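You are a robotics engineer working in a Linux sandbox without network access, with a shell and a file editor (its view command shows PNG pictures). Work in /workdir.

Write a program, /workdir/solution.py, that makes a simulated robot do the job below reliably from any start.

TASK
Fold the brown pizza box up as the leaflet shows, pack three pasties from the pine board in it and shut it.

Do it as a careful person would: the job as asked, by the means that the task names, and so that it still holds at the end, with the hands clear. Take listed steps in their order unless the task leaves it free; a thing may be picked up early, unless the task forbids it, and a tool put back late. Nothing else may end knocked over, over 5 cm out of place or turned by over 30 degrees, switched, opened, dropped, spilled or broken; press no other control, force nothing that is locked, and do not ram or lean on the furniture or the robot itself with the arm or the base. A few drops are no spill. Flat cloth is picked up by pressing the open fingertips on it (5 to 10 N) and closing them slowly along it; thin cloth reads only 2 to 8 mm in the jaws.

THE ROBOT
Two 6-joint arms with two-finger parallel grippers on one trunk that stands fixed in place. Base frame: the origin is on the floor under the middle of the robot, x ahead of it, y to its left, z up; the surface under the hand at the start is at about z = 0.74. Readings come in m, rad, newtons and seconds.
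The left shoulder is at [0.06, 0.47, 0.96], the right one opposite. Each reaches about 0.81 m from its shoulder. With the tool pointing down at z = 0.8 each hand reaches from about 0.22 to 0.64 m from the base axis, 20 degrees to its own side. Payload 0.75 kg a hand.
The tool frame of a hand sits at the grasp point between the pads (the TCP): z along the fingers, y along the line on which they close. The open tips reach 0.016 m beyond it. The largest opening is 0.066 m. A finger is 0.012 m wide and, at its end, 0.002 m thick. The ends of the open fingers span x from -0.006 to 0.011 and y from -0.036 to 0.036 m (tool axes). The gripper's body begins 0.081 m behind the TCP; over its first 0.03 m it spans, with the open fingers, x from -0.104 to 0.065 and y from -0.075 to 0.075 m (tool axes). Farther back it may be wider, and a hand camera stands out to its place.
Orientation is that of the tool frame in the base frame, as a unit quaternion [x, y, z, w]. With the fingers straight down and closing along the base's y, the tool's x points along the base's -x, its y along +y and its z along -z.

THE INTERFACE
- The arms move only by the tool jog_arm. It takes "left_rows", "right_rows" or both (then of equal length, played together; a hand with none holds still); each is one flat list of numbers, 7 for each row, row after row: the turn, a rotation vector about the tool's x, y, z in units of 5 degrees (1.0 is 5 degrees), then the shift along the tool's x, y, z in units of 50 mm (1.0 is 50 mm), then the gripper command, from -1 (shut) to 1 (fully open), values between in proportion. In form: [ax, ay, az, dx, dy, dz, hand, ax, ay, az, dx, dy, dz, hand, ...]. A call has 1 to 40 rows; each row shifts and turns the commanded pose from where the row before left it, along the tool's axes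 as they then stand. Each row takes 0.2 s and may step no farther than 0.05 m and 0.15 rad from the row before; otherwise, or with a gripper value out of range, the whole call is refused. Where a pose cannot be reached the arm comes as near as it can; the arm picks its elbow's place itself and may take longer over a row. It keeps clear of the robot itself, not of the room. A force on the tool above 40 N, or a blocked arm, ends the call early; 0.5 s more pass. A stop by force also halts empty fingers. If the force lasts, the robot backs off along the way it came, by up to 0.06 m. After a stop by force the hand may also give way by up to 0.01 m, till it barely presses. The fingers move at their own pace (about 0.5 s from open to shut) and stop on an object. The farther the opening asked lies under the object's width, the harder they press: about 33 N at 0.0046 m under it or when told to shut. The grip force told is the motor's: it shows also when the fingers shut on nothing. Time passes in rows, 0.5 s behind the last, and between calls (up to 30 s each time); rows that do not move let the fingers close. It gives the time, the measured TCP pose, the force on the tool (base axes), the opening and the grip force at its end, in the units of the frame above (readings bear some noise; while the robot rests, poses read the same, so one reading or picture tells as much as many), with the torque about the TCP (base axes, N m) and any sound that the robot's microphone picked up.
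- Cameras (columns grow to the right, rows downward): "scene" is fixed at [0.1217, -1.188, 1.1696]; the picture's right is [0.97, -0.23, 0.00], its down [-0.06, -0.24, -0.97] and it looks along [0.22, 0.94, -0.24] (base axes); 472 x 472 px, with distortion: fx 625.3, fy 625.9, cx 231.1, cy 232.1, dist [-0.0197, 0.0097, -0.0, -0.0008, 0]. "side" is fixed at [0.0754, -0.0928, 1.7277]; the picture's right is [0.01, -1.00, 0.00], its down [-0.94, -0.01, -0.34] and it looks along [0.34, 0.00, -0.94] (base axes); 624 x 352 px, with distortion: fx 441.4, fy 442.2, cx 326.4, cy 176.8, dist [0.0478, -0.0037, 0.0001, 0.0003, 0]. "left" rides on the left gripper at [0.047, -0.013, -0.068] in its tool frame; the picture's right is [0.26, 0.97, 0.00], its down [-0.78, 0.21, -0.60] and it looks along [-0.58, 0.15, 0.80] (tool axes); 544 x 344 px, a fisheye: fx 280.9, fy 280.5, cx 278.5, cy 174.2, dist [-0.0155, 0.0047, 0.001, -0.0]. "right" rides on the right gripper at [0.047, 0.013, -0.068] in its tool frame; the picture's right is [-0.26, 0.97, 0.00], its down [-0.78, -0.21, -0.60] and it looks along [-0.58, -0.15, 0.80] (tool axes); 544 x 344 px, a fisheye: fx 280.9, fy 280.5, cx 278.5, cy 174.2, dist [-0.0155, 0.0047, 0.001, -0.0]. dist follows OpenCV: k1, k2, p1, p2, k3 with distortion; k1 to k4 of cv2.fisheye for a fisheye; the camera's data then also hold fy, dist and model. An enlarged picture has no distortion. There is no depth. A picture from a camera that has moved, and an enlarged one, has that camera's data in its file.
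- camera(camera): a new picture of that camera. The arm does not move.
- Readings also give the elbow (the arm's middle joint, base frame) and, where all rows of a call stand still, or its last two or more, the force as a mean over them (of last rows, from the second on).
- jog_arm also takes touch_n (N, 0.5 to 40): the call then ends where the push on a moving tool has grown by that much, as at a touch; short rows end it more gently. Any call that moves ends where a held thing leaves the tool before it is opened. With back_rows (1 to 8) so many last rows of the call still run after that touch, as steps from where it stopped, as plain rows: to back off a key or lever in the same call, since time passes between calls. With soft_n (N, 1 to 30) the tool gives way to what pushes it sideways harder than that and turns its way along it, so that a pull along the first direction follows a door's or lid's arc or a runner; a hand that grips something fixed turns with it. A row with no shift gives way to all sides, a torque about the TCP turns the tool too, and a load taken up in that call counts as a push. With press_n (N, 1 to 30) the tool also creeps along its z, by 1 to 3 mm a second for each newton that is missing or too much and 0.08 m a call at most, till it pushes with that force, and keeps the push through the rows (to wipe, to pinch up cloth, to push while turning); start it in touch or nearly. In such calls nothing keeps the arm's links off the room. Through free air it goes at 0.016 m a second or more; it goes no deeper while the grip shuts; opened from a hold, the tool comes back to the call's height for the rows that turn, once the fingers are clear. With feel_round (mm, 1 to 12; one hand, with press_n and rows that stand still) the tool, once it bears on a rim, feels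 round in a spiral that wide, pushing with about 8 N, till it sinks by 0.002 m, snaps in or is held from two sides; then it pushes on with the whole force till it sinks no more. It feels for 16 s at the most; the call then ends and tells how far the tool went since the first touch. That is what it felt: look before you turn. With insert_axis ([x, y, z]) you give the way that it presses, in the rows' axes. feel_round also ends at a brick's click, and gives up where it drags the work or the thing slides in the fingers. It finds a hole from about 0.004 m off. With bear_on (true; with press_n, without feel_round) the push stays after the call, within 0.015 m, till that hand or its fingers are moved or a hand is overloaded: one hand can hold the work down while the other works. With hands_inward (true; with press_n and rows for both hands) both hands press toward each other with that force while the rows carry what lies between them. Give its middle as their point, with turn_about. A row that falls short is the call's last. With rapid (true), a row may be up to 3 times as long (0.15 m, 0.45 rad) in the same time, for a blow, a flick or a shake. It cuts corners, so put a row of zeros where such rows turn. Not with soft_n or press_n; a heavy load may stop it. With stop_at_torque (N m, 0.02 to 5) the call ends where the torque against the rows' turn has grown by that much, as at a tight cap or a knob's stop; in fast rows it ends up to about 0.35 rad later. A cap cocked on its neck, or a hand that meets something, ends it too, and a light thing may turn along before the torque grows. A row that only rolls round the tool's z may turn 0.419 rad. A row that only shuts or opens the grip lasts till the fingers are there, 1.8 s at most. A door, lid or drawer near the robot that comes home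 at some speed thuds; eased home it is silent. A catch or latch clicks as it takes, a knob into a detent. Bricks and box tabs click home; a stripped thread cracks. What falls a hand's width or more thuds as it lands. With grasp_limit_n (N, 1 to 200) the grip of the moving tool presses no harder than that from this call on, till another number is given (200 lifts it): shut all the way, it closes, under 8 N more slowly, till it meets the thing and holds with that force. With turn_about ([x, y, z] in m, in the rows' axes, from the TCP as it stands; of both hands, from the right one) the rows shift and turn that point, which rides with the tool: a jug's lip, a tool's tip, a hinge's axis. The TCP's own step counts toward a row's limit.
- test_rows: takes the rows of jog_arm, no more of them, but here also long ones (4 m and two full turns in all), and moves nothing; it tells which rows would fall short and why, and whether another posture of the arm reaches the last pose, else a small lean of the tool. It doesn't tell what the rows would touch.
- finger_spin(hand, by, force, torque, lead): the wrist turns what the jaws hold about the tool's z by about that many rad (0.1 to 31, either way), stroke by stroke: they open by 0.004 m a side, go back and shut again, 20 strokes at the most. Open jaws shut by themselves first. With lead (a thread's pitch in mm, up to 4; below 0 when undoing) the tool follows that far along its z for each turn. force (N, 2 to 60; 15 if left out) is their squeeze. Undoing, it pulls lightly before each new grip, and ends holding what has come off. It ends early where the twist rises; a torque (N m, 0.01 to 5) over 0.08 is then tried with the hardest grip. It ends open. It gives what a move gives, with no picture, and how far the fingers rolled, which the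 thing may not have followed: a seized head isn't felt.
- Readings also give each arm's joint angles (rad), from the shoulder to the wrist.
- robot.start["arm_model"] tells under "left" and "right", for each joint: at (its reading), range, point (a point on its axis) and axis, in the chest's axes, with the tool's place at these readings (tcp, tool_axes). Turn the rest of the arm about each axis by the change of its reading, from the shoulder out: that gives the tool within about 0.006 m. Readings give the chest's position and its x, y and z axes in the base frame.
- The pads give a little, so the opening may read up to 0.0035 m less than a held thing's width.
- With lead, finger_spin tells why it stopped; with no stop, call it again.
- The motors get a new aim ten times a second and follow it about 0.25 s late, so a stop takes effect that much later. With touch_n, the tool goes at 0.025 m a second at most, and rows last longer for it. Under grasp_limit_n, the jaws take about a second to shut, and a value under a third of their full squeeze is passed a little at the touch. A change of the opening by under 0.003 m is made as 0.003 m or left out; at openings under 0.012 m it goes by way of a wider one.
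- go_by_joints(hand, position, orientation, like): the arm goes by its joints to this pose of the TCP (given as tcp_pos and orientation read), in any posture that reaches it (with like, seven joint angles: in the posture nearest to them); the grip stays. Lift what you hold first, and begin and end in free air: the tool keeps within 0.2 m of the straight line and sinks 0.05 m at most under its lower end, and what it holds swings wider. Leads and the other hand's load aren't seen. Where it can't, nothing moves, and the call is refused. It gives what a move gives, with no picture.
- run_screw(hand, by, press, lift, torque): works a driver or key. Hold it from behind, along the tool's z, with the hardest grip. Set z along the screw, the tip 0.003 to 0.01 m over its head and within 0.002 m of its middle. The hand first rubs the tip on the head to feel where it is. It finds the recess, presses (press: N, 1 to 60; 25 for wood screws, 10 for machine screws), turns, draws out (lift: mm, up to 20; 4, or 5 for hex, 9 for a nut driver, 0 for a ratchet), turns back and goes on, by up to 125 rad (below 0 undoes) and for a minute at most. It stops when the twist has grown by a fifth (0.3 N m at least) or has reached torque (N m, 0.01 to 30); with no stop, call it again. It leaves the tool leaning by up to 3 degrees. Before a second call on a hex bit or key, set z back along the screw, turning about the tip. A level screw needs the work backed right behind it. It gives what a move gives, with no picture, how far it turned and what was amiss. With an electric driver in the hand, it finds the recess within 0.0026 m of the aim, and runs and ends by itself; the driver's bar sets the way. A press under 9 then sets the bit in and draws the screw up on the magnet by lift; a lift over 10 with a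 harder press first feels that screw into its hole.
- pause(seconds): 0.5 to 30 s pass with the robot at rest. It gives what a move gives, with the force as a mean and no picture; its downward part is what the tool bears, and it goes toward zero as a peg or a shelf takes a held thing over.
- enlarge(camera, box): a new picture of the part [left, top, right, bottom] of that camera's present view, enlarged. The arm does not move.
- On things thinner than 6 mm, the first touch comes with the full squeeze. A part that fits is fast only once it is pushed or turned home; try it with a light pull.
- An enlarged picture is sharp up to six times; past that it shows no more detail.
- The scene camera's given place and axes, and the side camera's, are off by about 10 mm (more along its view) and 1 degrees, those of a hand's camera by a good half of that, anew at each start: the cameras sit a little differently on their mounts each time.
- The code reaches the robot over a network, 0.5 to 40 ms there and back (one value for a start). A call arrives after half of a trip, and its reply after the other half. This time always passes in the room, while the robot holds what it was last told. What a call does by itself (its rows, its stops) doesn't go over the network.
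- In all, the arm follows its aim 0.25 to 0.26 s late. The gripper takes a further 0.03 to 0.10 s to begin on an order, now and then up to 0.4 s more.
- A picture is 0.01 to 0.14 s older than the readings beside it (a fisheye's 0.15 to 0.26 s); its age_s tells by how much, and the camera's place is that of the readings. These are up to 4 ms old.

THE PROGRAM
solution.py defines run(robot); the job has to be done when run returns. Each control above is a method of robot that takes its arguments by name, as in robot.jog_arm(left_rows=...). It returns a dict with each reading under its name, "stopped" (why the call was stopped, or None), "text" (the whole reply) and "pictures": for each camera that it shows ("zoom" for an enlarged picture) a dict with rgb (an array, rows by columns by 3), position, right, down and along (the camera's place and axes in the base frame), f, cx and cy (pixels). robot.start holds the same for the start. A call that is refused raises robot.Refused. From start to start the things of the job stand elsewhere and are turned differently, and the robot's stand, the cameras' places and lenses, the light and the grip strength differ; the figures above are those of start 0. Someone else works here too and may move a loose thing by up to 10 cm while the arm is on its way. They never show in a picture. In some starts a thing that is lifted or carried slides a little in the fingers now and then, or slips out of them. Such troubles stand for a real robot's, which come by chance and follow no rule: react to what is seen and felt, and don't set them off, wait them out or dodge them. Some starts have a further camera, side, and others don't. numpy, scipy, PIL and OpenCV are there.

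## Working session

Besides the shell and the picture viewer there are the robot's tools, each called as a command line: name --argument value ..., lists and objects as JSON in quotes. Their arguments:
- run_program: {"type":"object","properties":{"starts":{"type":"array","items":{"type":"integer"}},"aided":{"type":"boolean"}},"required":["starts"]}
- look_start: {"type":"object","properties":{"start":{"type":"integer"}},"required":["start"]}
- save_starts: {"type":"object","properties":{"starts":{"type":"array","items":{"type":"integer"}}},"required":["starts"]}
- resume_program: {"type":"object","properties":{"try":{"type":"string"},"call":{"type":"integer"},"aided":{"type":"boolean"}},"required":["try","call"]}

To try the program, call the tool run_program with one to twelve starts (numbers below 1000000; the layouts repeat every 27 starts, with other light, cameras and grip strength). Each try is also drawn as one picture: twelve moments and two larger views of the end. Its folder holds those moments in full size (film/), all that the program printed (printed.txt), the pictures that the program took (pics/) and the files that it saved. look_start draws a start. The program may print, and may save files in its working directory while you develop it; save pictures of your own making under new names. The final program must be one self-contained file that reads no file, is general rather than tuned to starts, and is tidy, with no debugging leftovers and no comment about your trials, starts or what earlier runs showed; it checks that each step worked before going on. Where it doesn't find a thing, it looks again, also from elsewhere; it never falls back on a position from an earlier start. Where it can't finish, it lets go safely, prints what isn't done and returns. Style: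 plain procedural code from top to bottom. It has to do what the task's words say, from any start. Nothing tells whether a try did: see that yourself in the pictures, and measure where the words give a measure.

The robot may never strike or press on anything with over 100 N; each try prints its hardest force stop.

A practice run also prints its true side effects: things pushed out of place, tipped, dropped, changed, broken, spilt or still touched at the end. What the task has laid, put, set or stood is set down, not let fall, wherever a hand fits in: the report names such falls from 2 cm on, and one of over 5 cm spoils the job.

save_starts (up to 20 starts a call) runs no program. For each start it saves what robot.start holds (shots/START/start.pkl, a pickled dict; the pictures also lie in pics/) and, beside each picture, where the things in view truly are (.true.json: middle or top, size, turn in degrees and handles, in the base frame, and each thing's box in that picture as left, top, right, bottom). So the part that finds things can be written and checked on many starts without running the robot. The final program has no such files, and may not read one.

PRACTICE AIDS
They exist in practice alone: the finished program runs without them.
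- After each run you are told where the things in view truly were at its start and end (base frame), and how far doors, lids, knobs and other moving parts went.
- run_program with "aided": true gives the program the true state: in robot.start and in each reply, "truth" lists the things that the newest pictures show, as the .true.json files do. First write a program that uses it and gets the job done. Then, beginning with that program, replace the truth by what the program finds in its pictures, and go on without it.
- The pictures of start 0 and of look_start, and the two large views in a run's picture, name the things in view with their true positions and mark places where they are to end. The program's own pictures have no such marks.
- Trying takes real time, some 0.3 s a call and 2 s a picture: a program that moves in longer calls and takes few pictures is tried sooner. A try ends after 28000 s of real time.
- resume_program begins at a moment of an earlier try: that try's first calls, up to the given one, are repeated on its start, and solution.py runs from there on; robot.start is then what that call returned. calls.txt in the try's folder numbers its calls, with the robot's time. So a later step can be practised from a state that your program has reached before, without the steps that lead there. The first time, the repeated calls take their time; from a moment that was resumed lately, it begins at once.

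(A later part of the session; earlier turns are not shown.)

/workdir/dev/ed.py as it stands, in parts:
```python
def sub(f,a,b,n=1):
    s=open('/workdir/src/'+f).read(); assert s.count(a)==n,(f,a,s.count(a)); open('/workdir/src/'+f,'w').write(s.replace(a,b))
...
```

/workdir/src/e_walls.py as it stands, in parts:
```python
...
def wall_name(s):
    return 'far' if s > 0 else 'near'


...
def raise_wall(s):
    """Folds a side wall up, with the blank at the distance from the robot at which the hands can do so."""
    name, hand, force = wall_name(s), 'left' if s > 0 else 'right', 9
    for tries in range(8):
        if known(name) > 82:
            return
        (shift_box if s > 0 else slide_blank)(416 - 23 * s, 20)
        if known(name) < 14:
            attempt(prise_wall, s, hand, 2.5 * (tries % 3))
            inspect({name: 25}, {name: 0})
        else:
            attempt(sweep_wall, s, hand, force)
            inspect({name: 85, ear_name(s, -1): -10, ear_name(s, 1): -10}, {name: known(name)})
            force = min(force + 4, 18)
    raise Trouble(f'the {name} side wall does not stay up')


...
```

```bash
cd /workdir; cat solution.py; echo ------; cat dev/h.py; echo ------; cat dev/w.py; echo -----; cat dev/rim.py; echo ----; cat src/m_run.py
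```

```text
exec(open('/workdir/dev/h.py').read()); exec(open('/workdir/dev/w.py').read())
DEV['quiet']=1
def fold_back(): raise SystemError
------
# development harness: loads the parts of the program, counts calls, keeps checkpoints and prints the truth
import glob, pickle, copy, os, time, traceback
for _f in sorted(glob.glob('/workdir/src/[a-y]_*.py')): exec(compile(open(_f).read(),_f,'exec'))
np.set_printoptions(linewidth=200,suppress=True,precision=1)
TN={'left side':'near','right side':'far','front wall':'front','wall top':'rim','inner wall':'inner','back wall':'back','lid':'lid','lid flap':'flap',
    'left front ear':'near front ear','right front ear':'far front ear','left back ear':'near back ear','right back ear':'far back ear','left wing':'near wing','right wing':'far wing','left lid wing':'near wing','right lid wing':'far wing'}
DEV={'n':0,'truth':{},'marks':{},'pics':[],'log':[]}
class Proxy:
    def __init__(s,r): s.r=r; s.start=r.start; s.Refused=r.Refused
    def __getattr__(s,k):
        def f(**kw):
            r=getattr(s.r,k)(**kw); DEV['n']+=1; note(r)
            if k=='camera' and kw['camera'] in HANDS: DEV['pics'].append(dict(n=DEV['n'],hand=kw['camera'],pic=r['pictures'][kw['camera']],reading=slim(NOW['reading']),EST=copy.deepcopy(EST),truth=copy.deepcopy(DEV['truth'])))
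            if k=='jog_arm':
                extra=[l for l in r['text'].split('\n') if not l.startswith(('left_','right_','chest','time_s','left joints allow','right joints allow','stops so far'))]
                if extra: print('  !!',DEV['n'],' | '.join(extra)[:200])
                DEV['log'].append(dict(n=DEV['n'],r=slim(r),truth=copy.deepcopy(DEV['truth'])))
            return r
        return f
def slim(r): return {k:v for k,v in r.items() if k not in ('pictures','truth','text')}
def note(r):
    T=DEV['truth']; P=[]
    for t in r.get('truth') or []:
        n=t['name']
        if n=='brown pizza box': T['box']=t
        elif n.startswith('brown pizza box ') and 'now' in t: T[TN.get(n[16:],n[16:])]=t['now']
        elif n=='pasty': P.append(t)
        elif not n.startswith('brown'): T[n]=t
    if P: T['pasties']=P
def mark(name):
    DEV['marks'][name]=copy.deepcopy(dict(n=DEV['n'],ARM=ARM,AIM=AIM,EST=EST,NOW={k:(slim(v) if k=='reading' else v) for k,v in NOW.items() if k not in('robot','seen')},truth=DEV['truth']))
    print(f"[{name}: call {DEV['n']}, {NOW['reading']['time_s']:.0f} s]")
def save():
    pickle.dump(DEV['marks'],open('marks.pkl','wb')); pickle.dump(dict(pics=DEV['pics'],log=DEV['log'],ARM=ARM),open('log.pkl','wb'))
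def init(robot,run=None,name=None):
    R=Proxy(robot); note(robot.start)
    if run is None: return begin(R)
    M=pickle.load(open(glob.glob(f'/workdir/runs/{run}*/marks.pkl')[0],'rb')); m=M[name]; DEV['marks']={k:v for k,v in M.items() if v['n']<=m['n']}
    ARM.update(m['ARM']); AIM.update(m['AIM']); EST.update(m['EST']); NOW.update(clicks=0); NOW.update(m['NOW'],robot=R); DEV['n']=m['n']; DEV['truth']=dict(m['truth'],**DEV['truth'])
def pic(c='side'): return NOW['robot'].camera(camera=c)['pictures'][c]
def tb():
    t=DEV['truth'].get('box'); return '?' if not t else f"box {t['centre'][0]*1e3:.0f},{t['centre'][1]*1e3:.0f},{t['yaw']:.0f}"+(f" tilt{t['tilt']} z{t['centre'][2]*1e3-741:.0f}" if t['tilt'] else '')
def eb(): return f"est {known('x'):.1f},{known('y'):.1f},{known('yaw'):.1f}"
def sh(tag,hand=None,finger=0,*parts):
    o=f"{DEV['n']} {tag}"
    if hand: o+=f" {tip(hand,finger).round(1).tolist()} F{np.array(NOW['reading'][hand+'_force']).round().astype(int).tolist()} w{opening(hand):.0f}"
    print(o,*[f"{DEV['truth'].get(p,'?')}" for p in parts],tb())
def angles(): print("   true"," ".join(f"{short(n)}={DEV['truth'].get(n,0):.0f}" for n in NAMES[1:] if abs(DEV["truth"].get(n,0))>2),tb(),eb())
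def short(n): return "".join(w[0] for w in n.split()) if " " in n else n[:2]
def guarded(f):
    def run(robot):
        try: f(robot)
        except Exception: print(traceback.format_exc()[-700:]); mark('error')
        save()
    return run
------
# logging wrappers: everything goes to log.txt, the top-level steps leave checkpoints
import builtins
_log=[]
def print(*a,**k):
    _log.append(' '.join(map(str,a))); open('log.txt','a').write(_log[-1]+'\n')
def tp(): return str([(*np.round(np.array(t['centre'])*1e3).astype(int).tolist(),round(t['yaw']),t.get('tilt')) for t in DEV['truth'].get('pasties',[])])
def _after(name,f):
    g=globals()[name]
    def w(*a,**k):
        r=g(*a,**k); f(r,*a); return r
    w.__name__=name; globals()[name]=w
def _before(name):
    g=globals()[name]
    def w(*a,**k):
        mark(name+''.join(str(v) for v in a if isinstance(v,int))+'#%d'%len(DEV['marks'])); return g(*a,**k)
    w.__name__=name; globals()[name]=w
DEV['scores']=[]
def _ins(r,*o):
    angles(); ns=sorted({n for x in o for n in x})
    print('     est',DEV['n'],'' if r or r is None else 'FAILED',*[f'{n}={known(n):.0f}' for n in ns],DEV['scores'][-12:]); DEV['scores']=[]
STEPS=('survey','fold_sides','fold_ears','fold_front','fold_back','fold_wings_and_flap','pack','shut')
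if 'OFFLINE' not in globals():
    _after('fit_box',lambda r,*a:DEV['scores'].append(r[2:])); _after('judge',lambda r,p,o,*a:_ins(r,*o)); _after('survey',_ins)
    _after('slide_blank',lambda r,*a:(print('   slid',DEV['n'],tb(),eb(),DEV['scores']),DEV['scores'].clear()))
    _after('feel_down',lambda r,*a:print('   felt',DEV['n'],r,NOW['reading']['right_force'],tip('right').round(1)))
    _after('view_pasties',lambda r,*a:print('   sees',DEV['n'],[(*p['place'].round().astype(int).tolist(),round(p['yaw']),*p['size'].round().astype(int).tolist(),int(len(p['points'])*2.25)) for p in r],'true',tp()))
    _after('under_fingers',lambda r,*a:a[3]==OPEN and print('   under',r,'aside',(lambda L:(lambda M:[round(float(v)) for v in (*M.min(0),*M.max(0))] if len(M) else '')(L[np.abs(L[:,1])<42]))((a[0]-a[1])@rz(a[2])[:2,:2])))
    _after('check_grip',lambda r,*a:print('   grip',a[1],round(opening(a[0]),1)))
    for _n in STEPS+('prise_wall','sweep_wall','sweep_ear','close_front','lock_front','press_rim','raise_lid','roll_wing','squeeze_wing','bend_flap','carry_pasty','draw_in','lead_lid','tuck_flap','push_back_wall'): _before(_n)
_run=run
def finish():
    if DEV.get("quiet"): mark("end"); return save()
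    mark('end'); angles(); print(tp()); save(); builtins.print(*[l[:200] for l in _log[-4:-1]],sep='\n')
def guarded(f):
    def run(robot):
        try: f(robot)
        except Exception: print(traceback.format_exc()[-700:])
        finish()
    return run
@guarded
def run(robot):
    note(robot.start); _run(Proxy(robot))
-----
import sys,pickle,glob,os,re,numpy as np
for d in [d for r in sys.argv[1:] for d in sorted(glob.glob(f'/workdir/runs/{r}*'))]:
    if not os.path.exists(d+'/marks.pkl'): continue
    M=pickle.load(open(d+'/marks.pkl','rb')); L=pickle.load(open(d+'/log.pkl','rb'))['log']
    cf=[m for k,m in M.items() if k.startswith('close_front')]; lf=[m for k,m in M.items() if k.startswith('lock_front')]
    if not cf or not lf: continue
    T=cf[0]['truth']; U=lf[0]['truth']; pre=[e for e in L if cf[0]['n']<e['n']<=lf[0]['n'] and e['truth']['rim']<10]
    if not pre: continue
    print(d.split('/')[-1],f"ne{T['near']:.0f} fa{T['far']:.0f} nfe{T['near front ear']:.0f} ffe{T['far front ear']:.0f} | fa{pre[-1]['truth']['far']:.0f} | ri{U['rim']:.0f} in{U['inner']:.0f} fa{U['far']:.0f} tries{len(cf)} ey{cf[0]['EST']['x'][31]-T['box']['centre'][1]*1e3:.0f}")
----
# ---------------------------------------------------------------- the job

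def fold_sides():
    for s in (-1, 1):
        raise_wall(s)


def fold_ears():
    for s in (1, -1):
        for end in (-1, 1):
            fold_ear(s, end)


def run(robot):
    begin(robot)
    steps = [('find the blank', survey), ('fold the side walls', fold_sides), ('fold the ears', fold_ears),
             ('fold and lock the front wall', fold_front), ('raise the back wall and the lid', fold_back),
             ('fold the wings and the flap', fold_wings_and_flap), ('pack the pasties', pack), ('shut the box', shut)]
    for i, (_, step) in enumerate(steps):
        try:
            step()
        except (Trouble, robot.Refused) as trouble:
            withdraw()
            print(f'Stopped, because {trouble}. Not done:', '; '.join(name for name, _ in steps[i:]))
            return
    print('The box is folded, packed and shut.')
```

```bash
cd /workdir; cat src/a_base.py src/b_arms.py
```

```text
"""Folds the pizza box as the leaflet shows, packs three pasties in it and shuts it.

Lengths are in mm and angles in degrees unless a name says otherwise. The box frame has its origin on the table
under the middle of the box's bottom, u across the box (away from the robot), v toward the lid and z up.
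"""
import re

import cv2
import numpy as np
from scipy import ndimage
from scipy.spatial.transform import Rotation

HANDS = ('left', 'right')
SIDE = {'left': 1, 'right': -1}
TABLE = 740.0
OPEN = 66.0
DOWN = np.diag([-1.0, 1.0, -1.0])

NOW = {}      # the robot and its latest readings
ARM = {}      # each arm's model
AIM = {}      # what each hand was last told
EST = {}      # estimate of the arms' errors and of the box, with its covariance


class Trouble(Exception):
    """A step did not go as it should."""


def turn(axis, angle):
    x, y, z = axis
    k = np.array([[0, -z, y], [z, 0, -x], [-y, x, 0]], float)
    a = np.radians(angle)
    return np.eye(3) + np.sin(a) * k + (1 - np.cos(a)) * k @ k


def rx(angle):
    return turn((1, 0, 0), angle)


def ry(angle):
    return turn((0, 1, 0), angle)


def rz(angle):
    return turn((0, 0, 1), angle)


def to_rotvec(matrix):
    return Rotation.from_matrix(matrix).as_rotvec()


def from_rotvec(vector):
    return Rotation.from_rotvec(vector).as_matrix()


def squared_up(matrix):
    u, _, vt = np.linalg.svd(np.array(matrix, float))
    return u @ vt


def cosd(angle):
    return np.cos(np.radians(angle))


def sind(angle):
    return np.sin(np.radians(angle))


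# ---------------------------------------------------------------- the blank

def mirrored(points):
    return [(-u, v) for u, v in points]


def symmetric(points):
    return points + mirrored(points)[::-1]


def blank():
    """Panels of the flat blank: name -> (parent, point on the crease, axis of the crease, outline)."""
    panels = {
        'bottom': (None, None, None, symmetric([(91.5, -96.5), (91.5, 96.5)])),
        'front': ('bottom', (0, -96.5), (-1, 0), symmetric([(92, -144.5), (92, -96.5)])),
        'rim': ('front', (0, -144.5), (-1, 0), symmetric([(87.5, -151.4), (87.5, -144.5)])),
        'inner': ('rim', (0, -151.4), (-1, 0), symmetric(
            [(33, -196.5), (35, -199.5), (66, -199.5), (68, -196.5), (85.5, -196.5), (87.5, -151.4)])),
        'back': ('bottom', (0, 96.5), (1, 0), symmetric([(90, 96.5), (90, 144.8)])),
        'lid': ('back', (0, 144.8), (1, 0), symmetric([(87, 144.8), (87, 328)])),
        'flap': ('lid', (0, 328), (1, 0), symmetric([(81, 328), (71, 368)])),
    }
    wall = [(91.5, -93.2), (139.5, -93.2), (139.5, 93.2), (91.5, 93.2)]
    front_ear = [(94.5, -93.2), (94.5, -153.5), (128, -153.5), (138, -133.5), (138, -93.2)]
    back_ear = [(94.5, 93.2), (94.5, 149), (128, 149), (138, 129), (138, 93.2)]
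    wing = [(87, 152.5), (95, 154), (102, 158.5), (110, 165.5), (117, 175), (123, 185), (127.5, 196),
            (127.5, 305), (87, 320)]
    for s, name, side in ((-1, 'near', mirrored), (1, 'far', list)):
        panels[name] = ('bottom', (s * 91.5, 0), (0, -s), side(wall))
        panels[name + ' front ear'] = (name, (0, -93.2), (-1, 0), side(front_ear))
        panels[name + ' back ear'] = (name, (0, 93.2), (1, 0), side(back_ear))
        panels[name + ' wing'] = ('lid', (s * 87, 0), (0, -s), side(wing))
    return panels


def along_outlines(step, offset):
    """Points on all panels' outlines, with their directions and their panels' numbers."""
    points, directions, owners = [], [], []
    for i, panel in enumerate(PANELS.values()):
        corners = np.array(panel[3], float)
        for a, b in zip(corners, np.roll(corners, -1, 0)):
            length = np.linalg.norm(b - a)
            n = max(1, round(length / step))
            for t in (np.arange(n) + offset) / n:
                points.append([*(a + t * (b - a)), 0])
                directions.append([*((b - a) / length), 0])
                owners.append(i)
    return np.array(points), np.array(directions), np.array(owners)


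PANELS = blank()
NAMES = list(PANELS)
CARD = 3.0
EDGE_POINTS, EDGE_DIRECTIONS, EDGE_OWNERS = along_outlines(5, 0.5)
RING_POINTS, _, RING_OWNERS = along_outlines(8, 0)

# Where things stand in the estimate: for each arm its joints' offsets (rad), its foot's shift and its camera's
# shift and turn (rad); the box's place and yaw; the creases' angles; what is left over in a single picture.
SLOT = {'left': 0, 'right': 15, 'x': 30, 'y': 31, 'yaw': 32, **{n: 32 + i for i, n in enumerate(NAMES) if i}}
SPARE = 32 + len(NAMES)


def known(name):
    return EST['x'][SLOT[name]]


def expect(name, value=None, spread=0.0):
    """Says what one of the box's figures should now be, and how unsure that is."""
    i = SLOT[name]
    if value is None:
        EST['P'][i, i] += spread ** 2
    else:
        EST['x'][i] = value
        EST['P'][i, :] = EST['P'][:, i] = 0
        EST['P'][i, i] = spread ** 2 + 1e-4


def box_frame(x=None):
    x = EST['x'] if x is None else x
    return rz(x[SLOT['yaw']]), np.array([x[SLOT['x']], x[SLOT['y']], TABLE])


def panel_frames(x):
    """For each panel the turn and shift that take the flat blank's points to the base frame."""
    frames = {'bottom': box_frame(x)}
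    for name in NAMES[1:]:
        parent, point, axis, _ = PANELS[name]
        fold, pivot = turn((*axis, 0), x[SLOT[name]]), np.array([*point, CARD / 2])
        r, t = frames[parent]
        frames[name] = (r @ fold, r @ (pivot - fold @ pivot) + t)
    return frames


def placed(frames, points, owners):
    r = np.array([f[0] for f in frames.values()])[owners]
    t = np.array([f[1] for f in frames.values()])[owners]
    return np.einsum('nij,nj->ni', r, points) + t


# ---------------------------------------------------------------- the arms

JOINTS = [0, 1, 3, 4, 5, 6]
STIFFNESS = np.array([50, 265, 227, 20, 50, 10.0])       # N m / rad


def forward(hand, q):
    """The tool's place and turn at these joint angles, the Jacobian and the joints' places."""
    arm = ARM[hand]
    r, t, axes, points = np.eye(3), np.zeros(3), [], []
    for axis, point, angle in zip(arm['axes'], arm['points'], q - arm['at']):
        axes.append(r @ axis)
        points.append(r @ point + t)
        step = turn(axis, np.degrees(angle))
        r, t = r @ step, t + r @ (point - step @ point)
    p, axes, points = r @ arm['p'] + t, np.array(axes), np.array(points)
    return p, r @ arm['R'], np.vstack([np.cross(axes, p - points).T, axes.T]), points


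def inverse(hand, p, r, q):
    """Joint angles near q for this pose, and whether they reach it."""
    scale = np.repeat([1e-3, 1], 3)
    for _ in range(60):
        p0, r0, jacobian, _ = forward(hand, q)
        error = np.r_[p - p0, to_rotvec(r @ r0.T)] * scale
        if np.abs(error).max() < 1e-6:
            break
        j = jacobian * scale[:, None]
        step = np.linalg.solve(j.T @ j + 1e-6 * np.eye(6), j.T @ error)
        q = q + step * min(1, 0.3 / np.abs(step).max())
    low, high = ARM[hand]['range'].T
    return q, np.abs(error).max() < 1e-4 and (q > low).all() and (q < high).all()


def read_pose(hand):
    reading = NOW['reading']
    return 1000 * np.array(reading[hand + '_tcp_pos']), Rotation.from_quat(reading[hand + '_orientation']).as_matrix()


def read_joints(hand):
    return inverse(hand, *read_pose(hand), np.array(NOW['reading'][hand + '_joint angles'])[JOINTS])[0]


def opening(hand):
    return 1000 * NOW['reading'][hand + '_width']


def true_pose(hand, q, x=None):
    """Where the tool is when the motors read q."""
    errors = (EST['x'] if x is None else x)[SLOT[hand]:]
    p, r, jacobian, _ = forward(hand, q + errors[:6])
    return p + errors[6:9], r, jacobian


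def joints_for(hand, p, r, near):
    """What the motors must read for the tool to be at this pose, and whether they can."""
    errors = EST['x'][SLOT[hand]:]
    q, reached = inverse(hand, p - errors[6:9], r, near + errors[:6])
    return q - errors[:6], reached


def lead(hand, q, heading, force):
    """How far the soft joints' command has to lead against friction, weight and the force to be exerted."""
    _, _, jacobian, points = forward(hand, q)
    arm = np.hypot(*(points[4] - points[1])[:2]) / 1000 - 0.45
    forearm = np.hypot(*(points[4] - points[2])[:2]) / 1000 - 0.25
    friction = np.array([1.8, 13 + 26 * arm, 6.5 + 10 * forearm, 2.5, 2.5, 2.5])
    weight = np.array([0, -19 - 50 * arm, -7 - 40 * forearm, 0, 0, 0])
    return (heading * friction + weight + jacobian[:3].T @ force / STIFFNESS) / 1000


def begin(robot):
    NOW.update(robot=robot, reading=robot.start, clicks=0)
    arm_spread = np.r_[np.radians([0.8, 0.5, 0.8, 2.5, 2.5, 2.5]), [3] * 3, [6] * 3, np.radians([0.5] * 3)]
    spread = np.r_[arm_spread, arm_spread, np.full(SPARE + 6 - 30, 0.01)]
    EST.update(x=np.zeros(SPARE + 6), P=np.diag(spread ** 2))
    chest = 1000 * np.array(robot.start['chest position'])
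    for hand in HANDS:
        model = robot.start['arm_model'][hand]
        axes = np.array(model['axis'])[JOINTS]
        ARM[hand] = dict(at=np.array(model['at'])[JOINTS], range=np.array(model['range'])[JOINTS],
                         axes=axes / np.linalg.norm(axes, axis=1)[:, None],
                         points=1000 * np.array(model['point'])[JOINTS] + chest,
                         p=1000 * np.array(model['tcp']) + chest, R=squared_up(np.array(model['tool_axes']).T))
        p, q, still = read_pose(hand)[0], read_joints(hand), np.zeros(6)
        bias = inverse(hand, p, DOWN, q)[0] - q - lead(hand, q, still, np.zeros(3))
        AIM[hand] = dict(q=q, w=OPEN, F=np.zeros(3), heading=still, bias=bias, sent=(p, DOWN))


def aimed(hand):
    """The waypoint that a hand was last sent to."""
    p, r, _ = true_pose(hand, AIM[hand]['q'])
    return dict(p=p, R=r, w=AIM[hand]['w'], F=AIM[hand]['F'])


def plan(paths, speed, spin):
    """Each hand's aims, row by row, through its waypoints; the hands pass their waypoints together."""
    aims = {hand: [AIM[hand]] for hand in paths}
    start = {hand: aimed(hand) for hand in paths}
    for i in range(max(map(len, paths.values()))):
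        end = {hand: {**start[hand], 'rows': 1, **path[min(i, len(path) - 1)]} for hand, path in paths.items()}
        swing = {hand: to_rotvec(start[hand]['R'].T @ end[hand]['R']) for hand in paths}
        n = int(np.ceil(max(max(np.linalg.norm(end[h]['p'] - start[h]['p']) / speed, end[h]['rows'],
                                np.degrees(np.linalg.norm(swing[h])) / spin) for h in paths) - 1e-6))
        for t in np.arange(1, n + 1) / n:
            for hand in paths:
                a, b, last = start[hand], end[hand], aims[hand][-1]
                p, w, force = [a[k] + t * (np.asarray(b[k]) - a[k]) for k in 'pwF']
                q, reached = joints_for(hand, p, a['R'] @ from_rotvec(t * swing[hand]), last['q'])
                if not reached:
                    raise Trouble(f'the {hand} hand cannot reach {np.round(p)}')
                heading = np.clip(last['heading'] + (q - last['q']) / 0.001, -1, 1)
                sent = forward(hand, q + lead(hand, q, heading, force) + last['bias'])[:2]
                aims[hand].append(dict(last, q=q, w=w, F=force, heading=heading, sent=sent, leg=i))
        start = end
    return aims


def as_rows(aims):
    """Rows for jog_arm, each with the aim that it leaves; too long a step is split."""
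    rows = {hand: [] for hand in aims}
    for i in range(1, len(next(iter(aims.values())))):
        steps = {h: (a[i]['sent'][0] - a[i - 1]['sent'][0], to_rotvec(a[i - 1]['sent'][1].T @ a[i]['sent'][1]))
                 for h, a in aims.items()}
        n = int(max(max(np.linalg.norm(shift) / 49, np.linalg.norm(swing) / 0.148) for shift, swing in steps.values())) + 1
        for hand, (shift, swing) in steps.items():
            (p, r), aim = aims[hand][i - 1]['sent'], aims[hand][i]
            for _ in range(n):
                row = [*np.degrees(swing / n) / 5, *r.T @ shift / n / 50, np.clip(2 * aim['w'] / OPEN - 1, -1, 1)]
                p, r = p + shift / n, r @ from_rotvec(swing / n)
                rows[hand].append(([float(v) for v in row], dict(aim, sent=(p, r))))
    return rows


def move(speed=30, spin=7, wait=0, trim=False, carrying=False, **args):
    """Moves the hands through their waypoints (left=[...], right=[...]) at speed mm and spin degrees a row.

    wait adds rows at rest; trim, for free air only, learns what is left of the arms' lag. Card that slides from
    between the fingers stops the robot; unless something is being carried, the move then goes on.
    """
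    paths = {hand: args.pop(hand) for hand in HANDS if hand in args}
    resting = {hand: [aimed(hand)] for hand in HANDS if hand not in paths}
    rows = as_rows(plan(paths, speed, spin))
    for hand_rows in rows.values():
        row, aim = hand_rows[-1]
        hand_rows += [([0.0] * 6 + row[6:], aim)] * wait
    for first in range(0, len(next(iter(rows.values()))), 40):
        parts = {hand: hand_rows[first:first + 40] for hand, hand_rows in rows.items()}
        flat = {hand + '_rows': [v for row, _ in part for v in row] for hand, part in parts.items()}
        reply = NOW['reading'] = NOW['robot'].jog_arm(**flat, **args)
        NOW['clicks'] += sum(line.count('click') for line in reply['text'].split('\n') if 'heard' in line)
        stop = reply['stopped'] or ('out of reach' in reply['text'] and 'a pose was out of reach')
        row = re.search(r'stopped in row (\d+)', stop or '')
        for hand, part in parts.items():
            AIM[hand] = part[min(int(row[1]), len(part)) - 1 if row else -1][1]
        if stop:
            for hand in HANDS if reply['stopped'] else parts:
                AIM[hand] = dict(AIM[hand], q=read_joints(hand), F=np.zeros(3), sent=read_pose(hand))
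            if carrying or 'left the tool' not in stop:
                raise Trouble(stop)
            rest = {hand: path[min(AIM[hand]['leg'], len(path) - 1):] for hand, path in paths.items()}
            return move(speed, spin, wait, trim, **rest, **resting, **args)
    for hand in paths if trim else ():
        AIM[hand] = dict(AIM[hand], bias=AIM[hand]['bias'] + AIM[hand]['q'] - read_joints(hand))


def withdraw(hands=HANDS):
    """Lets go, draws each hand back along its fingers and lifts it, as far as that can be done."""
    for hand in hands:
        AIM[hand] = dict(AIM[hand], w=min(OPEN, opening(hand) + 16))
        loose = dict(aimed(hand), F=np.zeros(3), rows=3)
        back = loose['p'] - 50 * loose['R'][:, 2]
        for place, limit in ((loose['p'], 4), (back, 4), (np.r_[back[:2], max(back[2], TABLE + 130)], 200)):
            try:
                move(**{hand: [dict(loose, p=place)]}, speed=15, grasp_limit_n=limit)
            except Trouble as trouble:
                print(f'Withdrawing: {trouble}')


def attempt(step, *args, hands=HANDS):
    """Runs a step and tells whether it ran through; if not, the hands withdraw so that it can be tried again."""
    try:
        step(*args)
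    except Trouble as trouble:
        print(f'{step.__name__}: {trouble}')
        withdraw(hands)
        return False
    return True


def tip_offset(width, finger):
    return np.array([2.5, finger * width / 2, 16])


def at(point, r, width, finger=0, force=(0, 0, 0), rows=1, frame=None):
    """A waypoint: fingertip -1 or 1 (0: their middle) at a point of the box frame, pushing with a force."""
    axes, origin = frame or box_frame()
    return dict(p=origin + axes @ (point - r @ tip_offset(width, finger)), R=axes @ r, w=width,
                F=axes @ np.array(force, float), rows=rows)


def tip(hand, finger=0):
    """Where a fingertip is, in the box frame."""
    p, r, _ = true_pose(hand, read_joints(hand))
    axes, origin = box_frame()
    return axes.T @ (p + r @ tip_offset(opening(hand), finger) - origin)


def across(hand, tilt=0, lean=20):
    """The tool's turn with the jaws across the box, leaning toward +u by tilt and toward its own arm by lean."""
    return ry(tilt) @ rx(-SIDE[hand] * lean) @ rz(-SIDE[hand] * 90) @ DOWN


def lengthwise(hand, tilt=0, lean=20):
    """The same with the jaws along the box."""
    return ry(tilt) @ rx(-SIDE[hand] * lean) @ DOWN


ROOM = (np.eye(3), np.array([0, 0, TABLE]))
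```

```bash
cd /workdir; cat dev/ed.py; python dev/rim.py 095; python - <<'E'
import sys; sys.path.insert(0,'dev')
from ed import sub
sub('e_walls.py',"name, hand, force = wall_name(s), 'left' if s > 0 else 'right', 9","name, (hand, force) = wall_name(s), ('left', 14) if s > 0 else ('right', 9)")
E
grep -n "hand, force" src/e_walls.py
```

```text
def sub(f,a,b,n=1):
    s=open('/workdir/src/'+f).read(); assert s.count(a)==n,(f,a,s.count(a)); open('/workdir/src/'+f,'w').write(s.replace(a,b))
def cut(f,a,b,new):
    s=open('/workdir/src/'+f).read(); i=s.index(a); j=s.index(b,i) if b else len(s); open('/workdir/src/'+f,'w').write(s[:i]+new+s[j:]); return s[i:j]
095_start1 ne84 fa85 nfe83 ffe84 | fa84 | ri97 in37 fa90 tries1 ey2
095_start14 ne89 fa85 nfe82 ffe84 | fa84 | ri92 in42 fa90 tries1 ey0
095_start418 ne87 fa84 nfe84 ffe83 | fa83 | ri84 in52 fa89 tries1 ey4
095_start5 ne87 fa84 nfe83 ffe88 | fa84 | ri95 in42 fa90 tries1 ey2
87:def sweep_wall(s, hand, force):
116:    name, (hand, force) = wall_name(s), ('left', 14) if s > 0 else ('right', 9)
125:            attempt(sweep_wall, s, hand, force)
```

run_program --starts '[418,5,1,14]' --aided true

```text
start 418: the program ran to its end; ended at 327 s after 171 calls; force stops 0; side effects: none; picture: runs/096_start418/film.png
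truly, at the start (base frame, m): brown pizza box middle [0.432, 0.007, 0.741], turned 26.0 degrees; pasty middle [0.331, -0.316, 0.764], turned -90.0 degrees; brown pizza box inside top [0.431, 0.008, 0.743], turned 26.0 degrees; pasty middle [0.411, -0.309, 0.764], turned -82.0 degrees; pasty middle [0.251, -0.323, 0.764], turned -79.0 degrees; brown pizza box left side middle [0.328, -0.044, 0.741], turned to 0.0 degrees (shut 90.0, open 0.0); brown pizza box left back ear middle [0.276, 0.064, 0.741], turned to 0.0 degrees (shut 90.0, open 0.0); brown pizza box back wall middle [0.379, 0.115, 0.741], turned to -0.0 degrees (shut 90.0, open 0.0); brown pizza box left front ear middle [0.382, -0.154, 0.741], turned to -0.0 degrees (shut 90.0, open 0.0); brown pizza box left lid wing middle [0.232, 0.176, 0.741], turned to 0.0 degrees (shut 90.0, open 0.0); brown pizza box front wall middle [0.485, -0.102, 0.741], turned to -0.0 degrees (shut 90.0, open 0.0); brown pizza box wall top middle [0.497, -0.127, 0.741], turned to -0.0 degrees (shut 90.0, open 0.0); brown pizza box lid middle [0.329, 0.219, 0.741], turned to 0.0 degrees (shut 90.0, open 0.0); pine board middle [0.331, -0.316, 0.746], turned -85.0 degrees; brown pizza box inner wall middle [0.509, -0.151, 0.741], turned to 0.0 degrees (shut 90.0, open 0.0); brown pizza box right side middle [0.536, 0.057, 0.741], turned to 0.0 degrees (shut 90.0, open 0.0)
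truly, at the end (base frame, m): brown pizza box middle [0.411, 0.018, 0.742], turned 2.0 degrees; pasty middle [0.331, -0.316, 0.764], turned -90.0 degrees; brown pizza box inside top [0.411, 0.02, 0.743], turned 2.0 degrees; pasty middle [0.411, -0.309, 0.764], turned -82.0 degrees; pasty middle [0.251, -0.323, 0.764], turned -79.0 degrees; brown pizza box wall top middle [0.413, -0.076, 0.79], turned to 88.8 degrees (shut 90.0, open 0.0); brown pizza box left front ear middle [0.351, -0.077, 0.766], turned to 89.6 degrees (shut 90.0, open 0.0); brown pizza box left back ear middle [0.343, 0.109, 0.766], turned to 89.7 degrees (shut 90.0, open 0.0); brown pizza box front wall middle [0.413, -0.079, 0.766], turned to 89.4 degrees (shut 90.0, open 0.0); brown pizza box inner wall middle [0.413, -0.072, 0.766], turned to 90.4 degrees (shut 90.0, open 0.0); brown pizza box back wall middle [0.407, 0.139, 0.742], turned to -0.1 degrees (shut 90.0, open 0.0); brown pizza box lid middle [0.404, 0.254, 0.741], turned to 0.1 degrees (shut 90.0, open 0.0); brown pizza box right back ear middle [0.473, 0.113, 0.766], turned to 89.0 degrees (shut 90.0, open 0.0); brown pizza box right front ear middle [0.476, -0.074, 0.766], turned to 89.6 degrees (shut 90.0, open 0.0); brown pizza box left lid wing middle [0.298, 0.254, 0.742], turned to 0.5 degrees (shut 90.0, open 0.0); brown pizza box right lid wing middle [0.51, 0.26, 0.742], turned to 0.3 degrees (shut 90.0, open 0.0)
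truly, parts that move: brown pizza box left side turns from 90 (shut) to 0 (open) degrees: 0 at the start, 0 to 147.5 on the way, 89.1 at the end; brown pizza box left back ear turns from 90 (shut) to 0 (open) degrees: 0 at the start, -31.1 to 168.1 on the way, 89.7 at the end; brown pizza box back wall turns from 90 (shut) to 0 (open) degrees: -0 at the start, -0.4 to 2.8 on the way, -0.1 at the end; brown pizza box left front ear turns from 90 (shut) to 0 (open) degrees: -0 at the start, -29.2 to 155.4 on the way, 89.6 at the end; brown pizza box left lid wing turns from 90 (shut) to 0 (open) degrees: 0 at the start, 0 to 0.6 on the way, 0.5 at the end; brown pizza box front wall turns from 90 (shut) to 0 (open) degrees: -0 at the start, -0 to 90.5 on the way, 89.4 at the end; brown pizza box wall top turns from 90 (shut) to 0 (open) degrees: -0 at the start, -0 to 97.8 on the way, 88.8 at the end; brown pizza box lid turns from 90 (shut) to 0 (open) degrees: 0 at the start, -0.3 to 0.2 on the way, 0.1 at the end

start 5: the program ran to its end; ended at 318 s after 164 calls; force stops 0; side effects: none; picture: runs/096_start5/film.png
truly, at the start (base frame, m): brown pizza box middle [0.423, 0.028, 0.741], turned 24.0 degrees; pasty middle [0.372, -0.309, 0.764], turned -108.0 degrees; brown pizza box inside top [0.422, 0.03, 0.743], turned 24.0 degrees; pasty middle [0.445, -0.341, 0.764], turned -119.0 degrees; pasty middle [0.519, -0.373, 0.764], turned -111.0 degrees; pine board middle [0.445, -0.341, 0.746], turned -114.0 degrees; brown pizza box left front ear middle [0.366, -0.13, 0.741], turned to -0.0 degrees (shut 90.0, open 0.0); brown pizza box inner wall middle [0.493, -0.132, 0.741], turned to 0.0 degrees (shut 90.0, open 0.0); brown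 pizza box wall top middle [0.482, -0.107, 0.741], turned to -0.0 degrees (shut 90.0, open 0.0); brown pizza box left side middle [0.317, -0.018, 0.741], turned to 0.0 degrees (shut 90.0, open 0.0); brown pizza box front wall middle [0.471, -0.082, 0.741], turned to -0.0 degrees (shut 90.0, open 0.0); brown pizza box left back ear middle [0.269, 0.092, 0.741], turned to 0.0 degrees (shut 90.0, open 0.0); brown pizza box back wall middle [0.374, 0.139, 0.741], turned to -0.0 degrees (shut 90.0, open 0.0); brown pizza box left lid wing middle [0.23, 0.206, 0.741], turned to 0.0 degrees (shut 90.0, open 0.0); brown pizza box right front ear middle [0.577, -0.038, 0.741], turned to -0.0 degrees (shut 90.0, open 0.0); brown pizza box lid middle [0.328, 0.245, 0.741], turned to 0.0 degrees (shut 90.0, open 0.0)
truly, at the end (base frame, m): brown pizza box middle [0.41, 0.021, 0.742], turned 1.0 degrees; pasty middle [0.372, -0.309, 0.764], turned -108.0 degrees; brown pizza box inside top [0.409, 0.022, 0.743], turned 1.0 degrees; pasty middle [0.445, -0.341, 0.764], turned -119.0 degrees; pasty middle [0.519, -0.373, 0.764], turned -111.0 degrees; brown pizza box wall top middle [0.412, -0.073, 0.79], turned to 89.9 degrees (shut 90.0, open 0.0); brown pizza box left back ear middle [0.342, 0.112, 0.766], turned to 89.8 degrees (shut 90.0, open 0.0); brown pizza box left front ear middle [0.349, -0.074, 0.766], turned to 89.6 degrees (shut 90.0, open 0.0); brown pizza box front wall middle [0.412, -0.076, 0.766], turned to 89.4 degrees (shut 90.0, open 0.0); brown pizza box inner wall middle [0.412, -0.069, 0.766], turned to 89.2 degrees (shut 90.0, open 0.0); brown pizza box back wall middle [0.407, 0.141, 0.742], turned to -0.1 degrees (shut 90.0, open 0.0); brown pizza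 box lid middle [0.404, 0.257, 0.741], turned to 0.1 degrees (shut 90.0, open 0.0); brown pizza box right back ear middle [0.472, 0.115, 0.766], turned to 90.3 degrees (shut 90.0, open 0.0); brown pizza box right front ear middle [0.474, -0.071, 0.766], turned to 89.6 degrees (shut 90.0, open 0.0); brown pizza box left lid wing middle [0.298, 0.258, 0.742], turned to 0.4 degrees (shut 90.0, open 0.0); brown pizza box right lid wing middle [0.509, 0.263, 0.742], turned to 0.4 degrees (shut 90.0, open 0.0)
truly, parts that move: brown pizza box left front ear turns from 90 (shut) to 0 (open) degrees: -0 at the start, -27.1 to 157 on the way, 89.6 at the end; brown pizza box inner wall turns from 90 (shut) to 0 (open) degrees: 0 at the start, 0 to 113.4 on the way, 89.2 at the end; brown pizza box wall top turns from 90 (shut) to 0 (open) degrees: -0 at the start, -0 to 97.7 on the way, 89.9 at the end; brown pizza box left side turns from 90 (shut) to 0 (open) degrees: 0 at the start, 0 to 146.2 on the way, 89.2 at the end; brown pizza box front wall turns from 90 (shut) to 0 (open) degrees: -0 at the start, -0 to 90.5 on the way, 89.4 at the end; brown pizza box left back ear turns from 90 (shut) to 0 (open) degrees: 0 at the start, -27.9 to 168 on the way, 89.8 at the end; brown pizza box back wall turns from 90 (shut) to 0 (open) degrees: -0 at the start, -0.2 to 2.6 on the way, -0.1 at the end; brown pizza box left lid wing turns from 90 (shut) to 0 (open) degrees: 0 at the start, 0 to 0.5 on the way, 0.4 at the end

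start 1: the program ran to its end; ended at 349 s after 183 calls; force stops 0; side effects: none; picture: runs/096_start1/film.png
truly, at the start (base frame, m): brown pizza box middle [0.329, -0.002, 0.741], turned -23.0 degrees; pasty middle [0.537, -0.321, 0.764], turned -74.0 degrees; brown pizza box inside top [0.33, -0.001, 0.743], turned -23.0 degrees; pasty middle [0.381, -0.356, 0.764], turned -71.0 degrees; pasty middle [0.459, -0.338, 0.764], turned -82.0 degrees; brown pizza box left side middle [0.223, 0.044, 0.741], turned to 0.0 degrees (shut 90.0, open 0.0); brown pizza box front wall middle [0.281, -0.113, 0.741], turned to -0.0 degrees (shut 90.0, open 0.0); brown pizza box wall top middle [0.27, -0.138, 0.741], turned to -0.0 degrees (shut 90.0, open 0.0); brown pizza box left front ear middle [0.175, -0.069, 0.741], turned to -0.0 degrees (shut 90.0, open 0.0); brown pizza box inner wall middle [0.26, -0.163, 0.741], turned to 0.0 degrees (shut 90.0, open 0.0); brown pizza box right side middle [0.435, -0.048, 0.741], turned to 0.0 degrees (shut 90.0, open 0.0); brown pizza box back wall middle [0.377, 0.109, 0.741], turned to -0.0 degrees (shut 90.0, open 0.0); brown pizza box left back ear middle [0.271, 0.154, 0.741], turned to 0.0 degrees (shut 90.0, open 0.0); brown pizza box right front ear middle [0.387, -0.16, 0.741], turned to -0.0 degrees (shut 90.0, open 0.0); brown pizza box right back ear middle [0.483, 0.062, 0.741], turned to 0.0 degrees (shut 90.0, open 0.0); pine board middle [0.459, -0.338, 0.746], turned -77.0 degrees
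truly, at the end (base frame, m): brown pizza box middle [0.406, 0.022, 0.742], turned 2.0 degrees; pasty middle [0.537, -0.321, 0.764], turned -74.0 degrees; brown pizza box inside top [0.406, 0.024, 0.743], turned 2.0 degrees; pasty middle [0.381, -0.356, 0.764], turned -71.0 degrees; pasty middle [0.459, -0.338, 0.764], turned -82.0 degrees; brown pizza box wall top middle [0.41, -0.071, 0.79], turned to 89.9 degrees (shut 90.0, open 0.0); brown pizza box left front ear middle [0.347, -0.073, 0.766], turned to 89.6 degrees (shut 90.0, open 0.0); brown pizza box left back ear middle [0.338, 0.113, 0.766], turned to 89.8 degrees (shut 90.0, open 0.0); brown pizza box front wall middle [0.41, -0.074, 0.766], turned to 89.4 degrees (shut 90.0, open 0.0); brown pizza box inner wall middle [0.41, -0.067, 0.766], turned to 89.3 degrees (shut 90.0, open 0.0); brown pizza box back wall middle [0.402, 0.143, 0.742], turned to -0.1 degrees (shut 90.0, open 0.0); brown pizza box lid middle [0.398, 0.259, 0.741], turned to 0.0 degrees (shut 90.0, open 0.0); brown pizza box right back ear middle [0.468, 0.119, 0.766], turned to 86.9 degrees (shut 90.0, open 0.0); brown pizza box right front ear middle [0.472, -0.069, 0.766], turned to 89.6 degrees (shut 90.0, open 0.0); brown pizza box left lid wing middle [0.292, 0.258, 0.742], turned to 0.4 degrees (shut 90.0, open 0.0); brown pizza box right lid wing middle [0.503, 0.266, 0.742], turned to 0.4 degrees (shut 90.0, open 0.0)
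truly, parts that move: brown pizza box left side turns from 90 (shut) to 0 (open) degrees: 0 at the start, 0 to 142.8 on the way, 89.2 at the end; brown pizza box front wall turns from 90 (shut) to 0 (open) degrees: -0 at the start, -0 to 90.6 on the way, 89.4 at the end; brown pizza box wall top turns from 90 (shut) to 0 (open) degrees: -0 at the start, -0 to 96.9 on the way, 89.9 at the end; brown pizza box left front ear turns from 90 (shut) to 0 (open) degrees: -0 at the start, -18.5 to 154.1 on the way, 89.6 at the end; brown pizza box inner wall turns from 90 (shut) to 0 (open) degrees: 0 at the start, 0 to 110.3 on the way, 89.3 at the end; brown pizza box right side turns from 90 (shut) to 0 (open) degrees: 0 at the start, 0 to 146.6 on the way, 89.2 at the end; brown pizza box back wall turns from 90 (shut) to 0 (open) degrees: -0 at the start, -0.1 to 2.5 on the way, -0.1 at the end; brown pizza box left back ear turns from 90 (shut) to 0 (open) degrees: 0 at the start, -18.5 to 168.5 on the way, 89.8 at the end

start 14: the program ran to its end; ended at 328 s after 172 calls; force stops 0; side effects: none; picture: runs/096_start14/film.png
truly, at the start (base frame, m): brown pizza box middle [0.333, -0.034, 0.741], turned 9.0 degrees; pasty middle [0.434, -0.317, 0.764], turned -95.0 degrees; brown pizza box inside top [0.333, -0.032, 0.743], turned 9.0 degrees; pasty middle [0.514, -0.316, 0.764], turned -87.0 degrees; pasty middle [0.354, -0.317, 0.764], turned -84.0 degrees; brown pizza box back wall middle [0.315, 0.085, 0.741], turned to -0.0 degrees (shut 90.0, open 0.0); brown pizza box right side middle [0.448, -0.016, 0.741], turned to 0.0 degrees (shut 90.0, open 0.0); brown pizza box right back ear middle [0.429, 0.103, 0.741], turned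 to 0.0 degrees (shut 90.0, open 0.0); pine board middle [0.434, -0.317, 0.746], turned -90.0 degrees; brown pizza box left side middle [0.219, -0.052, 0.741], turned to 0.0 degrees (shut 90.0, open 0.0); brown pizza box left back ear middle [0.201, 0.067, 0.741], turned to 0.0 degrees (shut 90.0, open 0.0); brown pizza box front wall middle [0.352, -0.153, 0.741], turned to -0.0 degrees (shut 90.0, open 0.0); brown pizza box lid middle [0.297, 0.2, 0.741], turned to 0.0 degrees (shut 90.0, open 0.0); brown pizza box right front ear middle [0.466, -0.137, 0.741], turned to -0.0 degrees (shut 90.0, open 0.0); brown pizza box wall top middle [0.356, -0.18, 0.741], turned to -0.0 degrees (shut 90.0, open 0.0); brown pizza box right lid wing middle [0.401, 0.219, 0.741], turned to 0.0 degrees (shut 90.0, open 0.0)
truly, at the end (base frame, m): brown pizza box middle [0.41, 0.019, 0.741], turned -2.0 degrees; pasty middle [0.434, -0.317, 0.764], turned -95.0 degrees; brown pizza box inside top [0.41, 0.021, 0.743], turned -2.0 degrees; pasty middle [0.514, -0.316, 0.764], turned -87.0 degrees; pasty middle [0.354, -0.317, 0.764], turned -84.0 degrees; brown pizza box wall top middle [0.407, -0.075, 0.79], turned to 90.0 degrees (shut 90.0, open 0.0); brown pizza box left back ear middle [0.348, 0.114, 0.766], turned to 89.0 degrees (shut 90.0, open 0.0); brown pizza box front wall middle [0.407, -0.078, 0.766], turned to 89.4 degrees (shut 90.0, open 0.0); brown pizza box inner wall middle [0.407, -0.071, 0.766], turned to 89.1 degrees (shut 90.0, open 0.0); brown pizza box left front ear middle [0.345, -0.073, 0.766], turned to 89.6 degrees (shut 90.0, open 0.0); brown pizza box back wall middle [0.413, 0.14, 0.742], turned to 0.1 degrees (shut 90.0, open 0.0); brown pizza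 box lid middle [0.416, 0.255, 0.742], turned to -0.1 degrees (shut 90.0, open 0.0); brown pizza box right front ear middle [0.47, -0.076, 0.766], turned to 89.6 degrees (shut 90.0, open 0.0); brown pizza box right back ear middle [0.477, 0.111, 0.766], turned to 88.8 degrees (shut 90.0, open 0.0); brown pizza box left lid wing middle [0.311, 0.261, 0.742], turned to 0.4 degrees (shut 90.0, open 0.0); brown pizza box left side middle [0.318, 0.021, 0.766], turned to 89.2 degrees (shut 90.0, open 0.0)
truly, parts that move: brown pizza box back wall turns from 90 (shut) to 0 (open) degrees: -0 at the start, -0.1 to 2.7 on the way, 0.1 at the end; brown pizza box right side turns from 90 (shut) to 0 (open) degrees: 0 at the start, 0 to 145.5 on the way, 89.2 at the end; brown pizza box right back ear turns from 90 (shut) to 0 (open) degrees: 0 at the start, -25.7 to 169.3 on the way, 88.8 at the end; brown pizza box left side turns from 90 (shut) to 0 (open) degrees: 0 at the start, 0 to 147 on the way, 89.2 at the end; brown pizza box left back ear turns from 90 (shut) to 0 (open) degrees: 0 at the start, -29.1 to 166.4 on the way, 89 at the end; brown pizza box front wall turns from 90 (shut) to 0 (open) degrees: -0 at the start, -0 to 90.6 on the way, 89.4 at the end; brown pizza box lid turns from 90 (shut) to 0 (open) degrees: 0 at the start, -0.2 to 0.1 on the way, -0.1 at the end; brown pizza box right front ear turns from 90 (shut) to 0 (open) degrees: -0 at the start, -25.7 to 163 on the way, 89.6 at the end
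```

```bash
cd /workdir; python dev/rim.py 095 096; python dev/an.py 096
```

```text
095_start1 ne84 fa85 nfe83 ffe84 | fa84 | ri97 in37 fa90 tries1 ey2
095_start14 ne89 fa85 nfe82 ffe84 | fa84 | ri92 in42 fa90 tries1 ey0
095_start418 ne87 fa84 nfe84 ffe83 | fa83 | ri84 in52 fa89 tries1 ey4
095_start5 ne87 fa84 nfe83 ffe88 | fa84 | ri95 in42 fa90 tries1 ey2
096_start1 ne85 fa87 nfe82 ffe87 | fa86 | ri96 in38 fa90 tries1 ey1
096_start14 ne87 fa86 nfe84 ffe86 | fa85 | ri97 in37 fa90 tries1 ey0
096_start418 ne88 fa86 nfe84 ffe84 | fa85 | ri97 in36 fa90 tries1 ey3
096_start5 ne87 fa86 nfe85 ffe84 | fa84 | ri97 in31 fa90 tries1 ey2
== 096_start1 repeats {}
   press_rim#14 Traceback (most recent call last):
   press_rim#14   File "<string>", line 36, in run
   press_rim#14   File "<string>", line 42, in run
   press_rim#14   File "/workdir/src/m_run.py", line 21, in run
   press_rim#14     step()
   press_rim#14     ~~~~^^
   press_rim#14   File "solution.py", line 3, in fold_back
   press_rim#14     def fold_back(): raise SystemError
   press_rim#14                      ^^^^^^^^^^^^^^^^^
   press_rim#14 SystemError
   max err 5 at press_rim#14; ['ne=85 nfe=82 nbe=90 fa=87 ffe=87 fbe=87'] fr=89 ri=90 in=89 ne=89 nfe=90 nbe=90 fa=8
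== 096_start5 repeats {}
   press_rim#14 Traceback (most recent call last):
   press_rim#14   File "<string>", line 36, in run
   press_rim#14   File "<string>", line 42, in run
   press_rim#14   File "/workdir/src/m_run.py", line 21, in run
   press_rim#14     step()
   press_rim#14     ~~~~^^
   press_rim#14   File "solution.py", line 3, in fold_back
   press_rim#14     def fold_back(): raise SystemError
   press_rim#14                      ^^^^^^^^^^^^^^^^^
   press_rim#14 SystemError
   max err 3 at press_rim#14; ['ne=87 nfe=85 nbe=90 fa=86 ffe=84 fbe=90'] fr=89 ri=90 in=89 ne=89 nfe=90 nbe=90 fa=9
== 096_start14 repeats {}
   press_rim#14 Traceback (most recent call last):
   press_rim#14   File "<string>", line 36, in run
   press_rim#14   File "<string>", line 42, in run
   press_rim#14   File "/workdir/src/m_run.py", line 21, in run
   press_rim#14     step()
   press_rim#14     ~~~~^^
   press_rim#14   File "solution.py", line 3, in fold_back
   press_rim#14     def fold_back(): raise SystemError
   press_rim#14                      ^^^^^^^^^^^^^^^^^
   press_rim#14 SystemError
   max err 4 at press_rim#14; ['ne=87 nfe=84 nbe=89 fa=86 ffe=86 fbe=89'] fr=89 ri=90 in=89 ne=89 nfe=90 nbe=89 fa=8
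== 096_start418 repeats {}
   press_rim#14 Traceback (most recent call last):
   press_rim#14   File "<string>", line 36, in run
   press_rim#14   File "<string>", line 42, in run
   press_rim#14   File "/workdir/src/m_run.py", line 21, in run
   press_rim#14     step()
   press_rim#14     ~~~~^^
   press_rim#14   File "solution.py", line 3, in fold_back
   press_rim#14     def fold_back(): raise SystemError
   press_rim#14                      ^^^^^^^^^^^^^^^^^
   press_rim#14 SystemError
   max err 4 at sweep_ear1-1#7; ['ne=88 nfe=84 nbe=90 fa=86 ffe=84 fbe=89'] fr=89 ri=89 in=90 ne=89 nfe=90 nbe=90 fa=8
```

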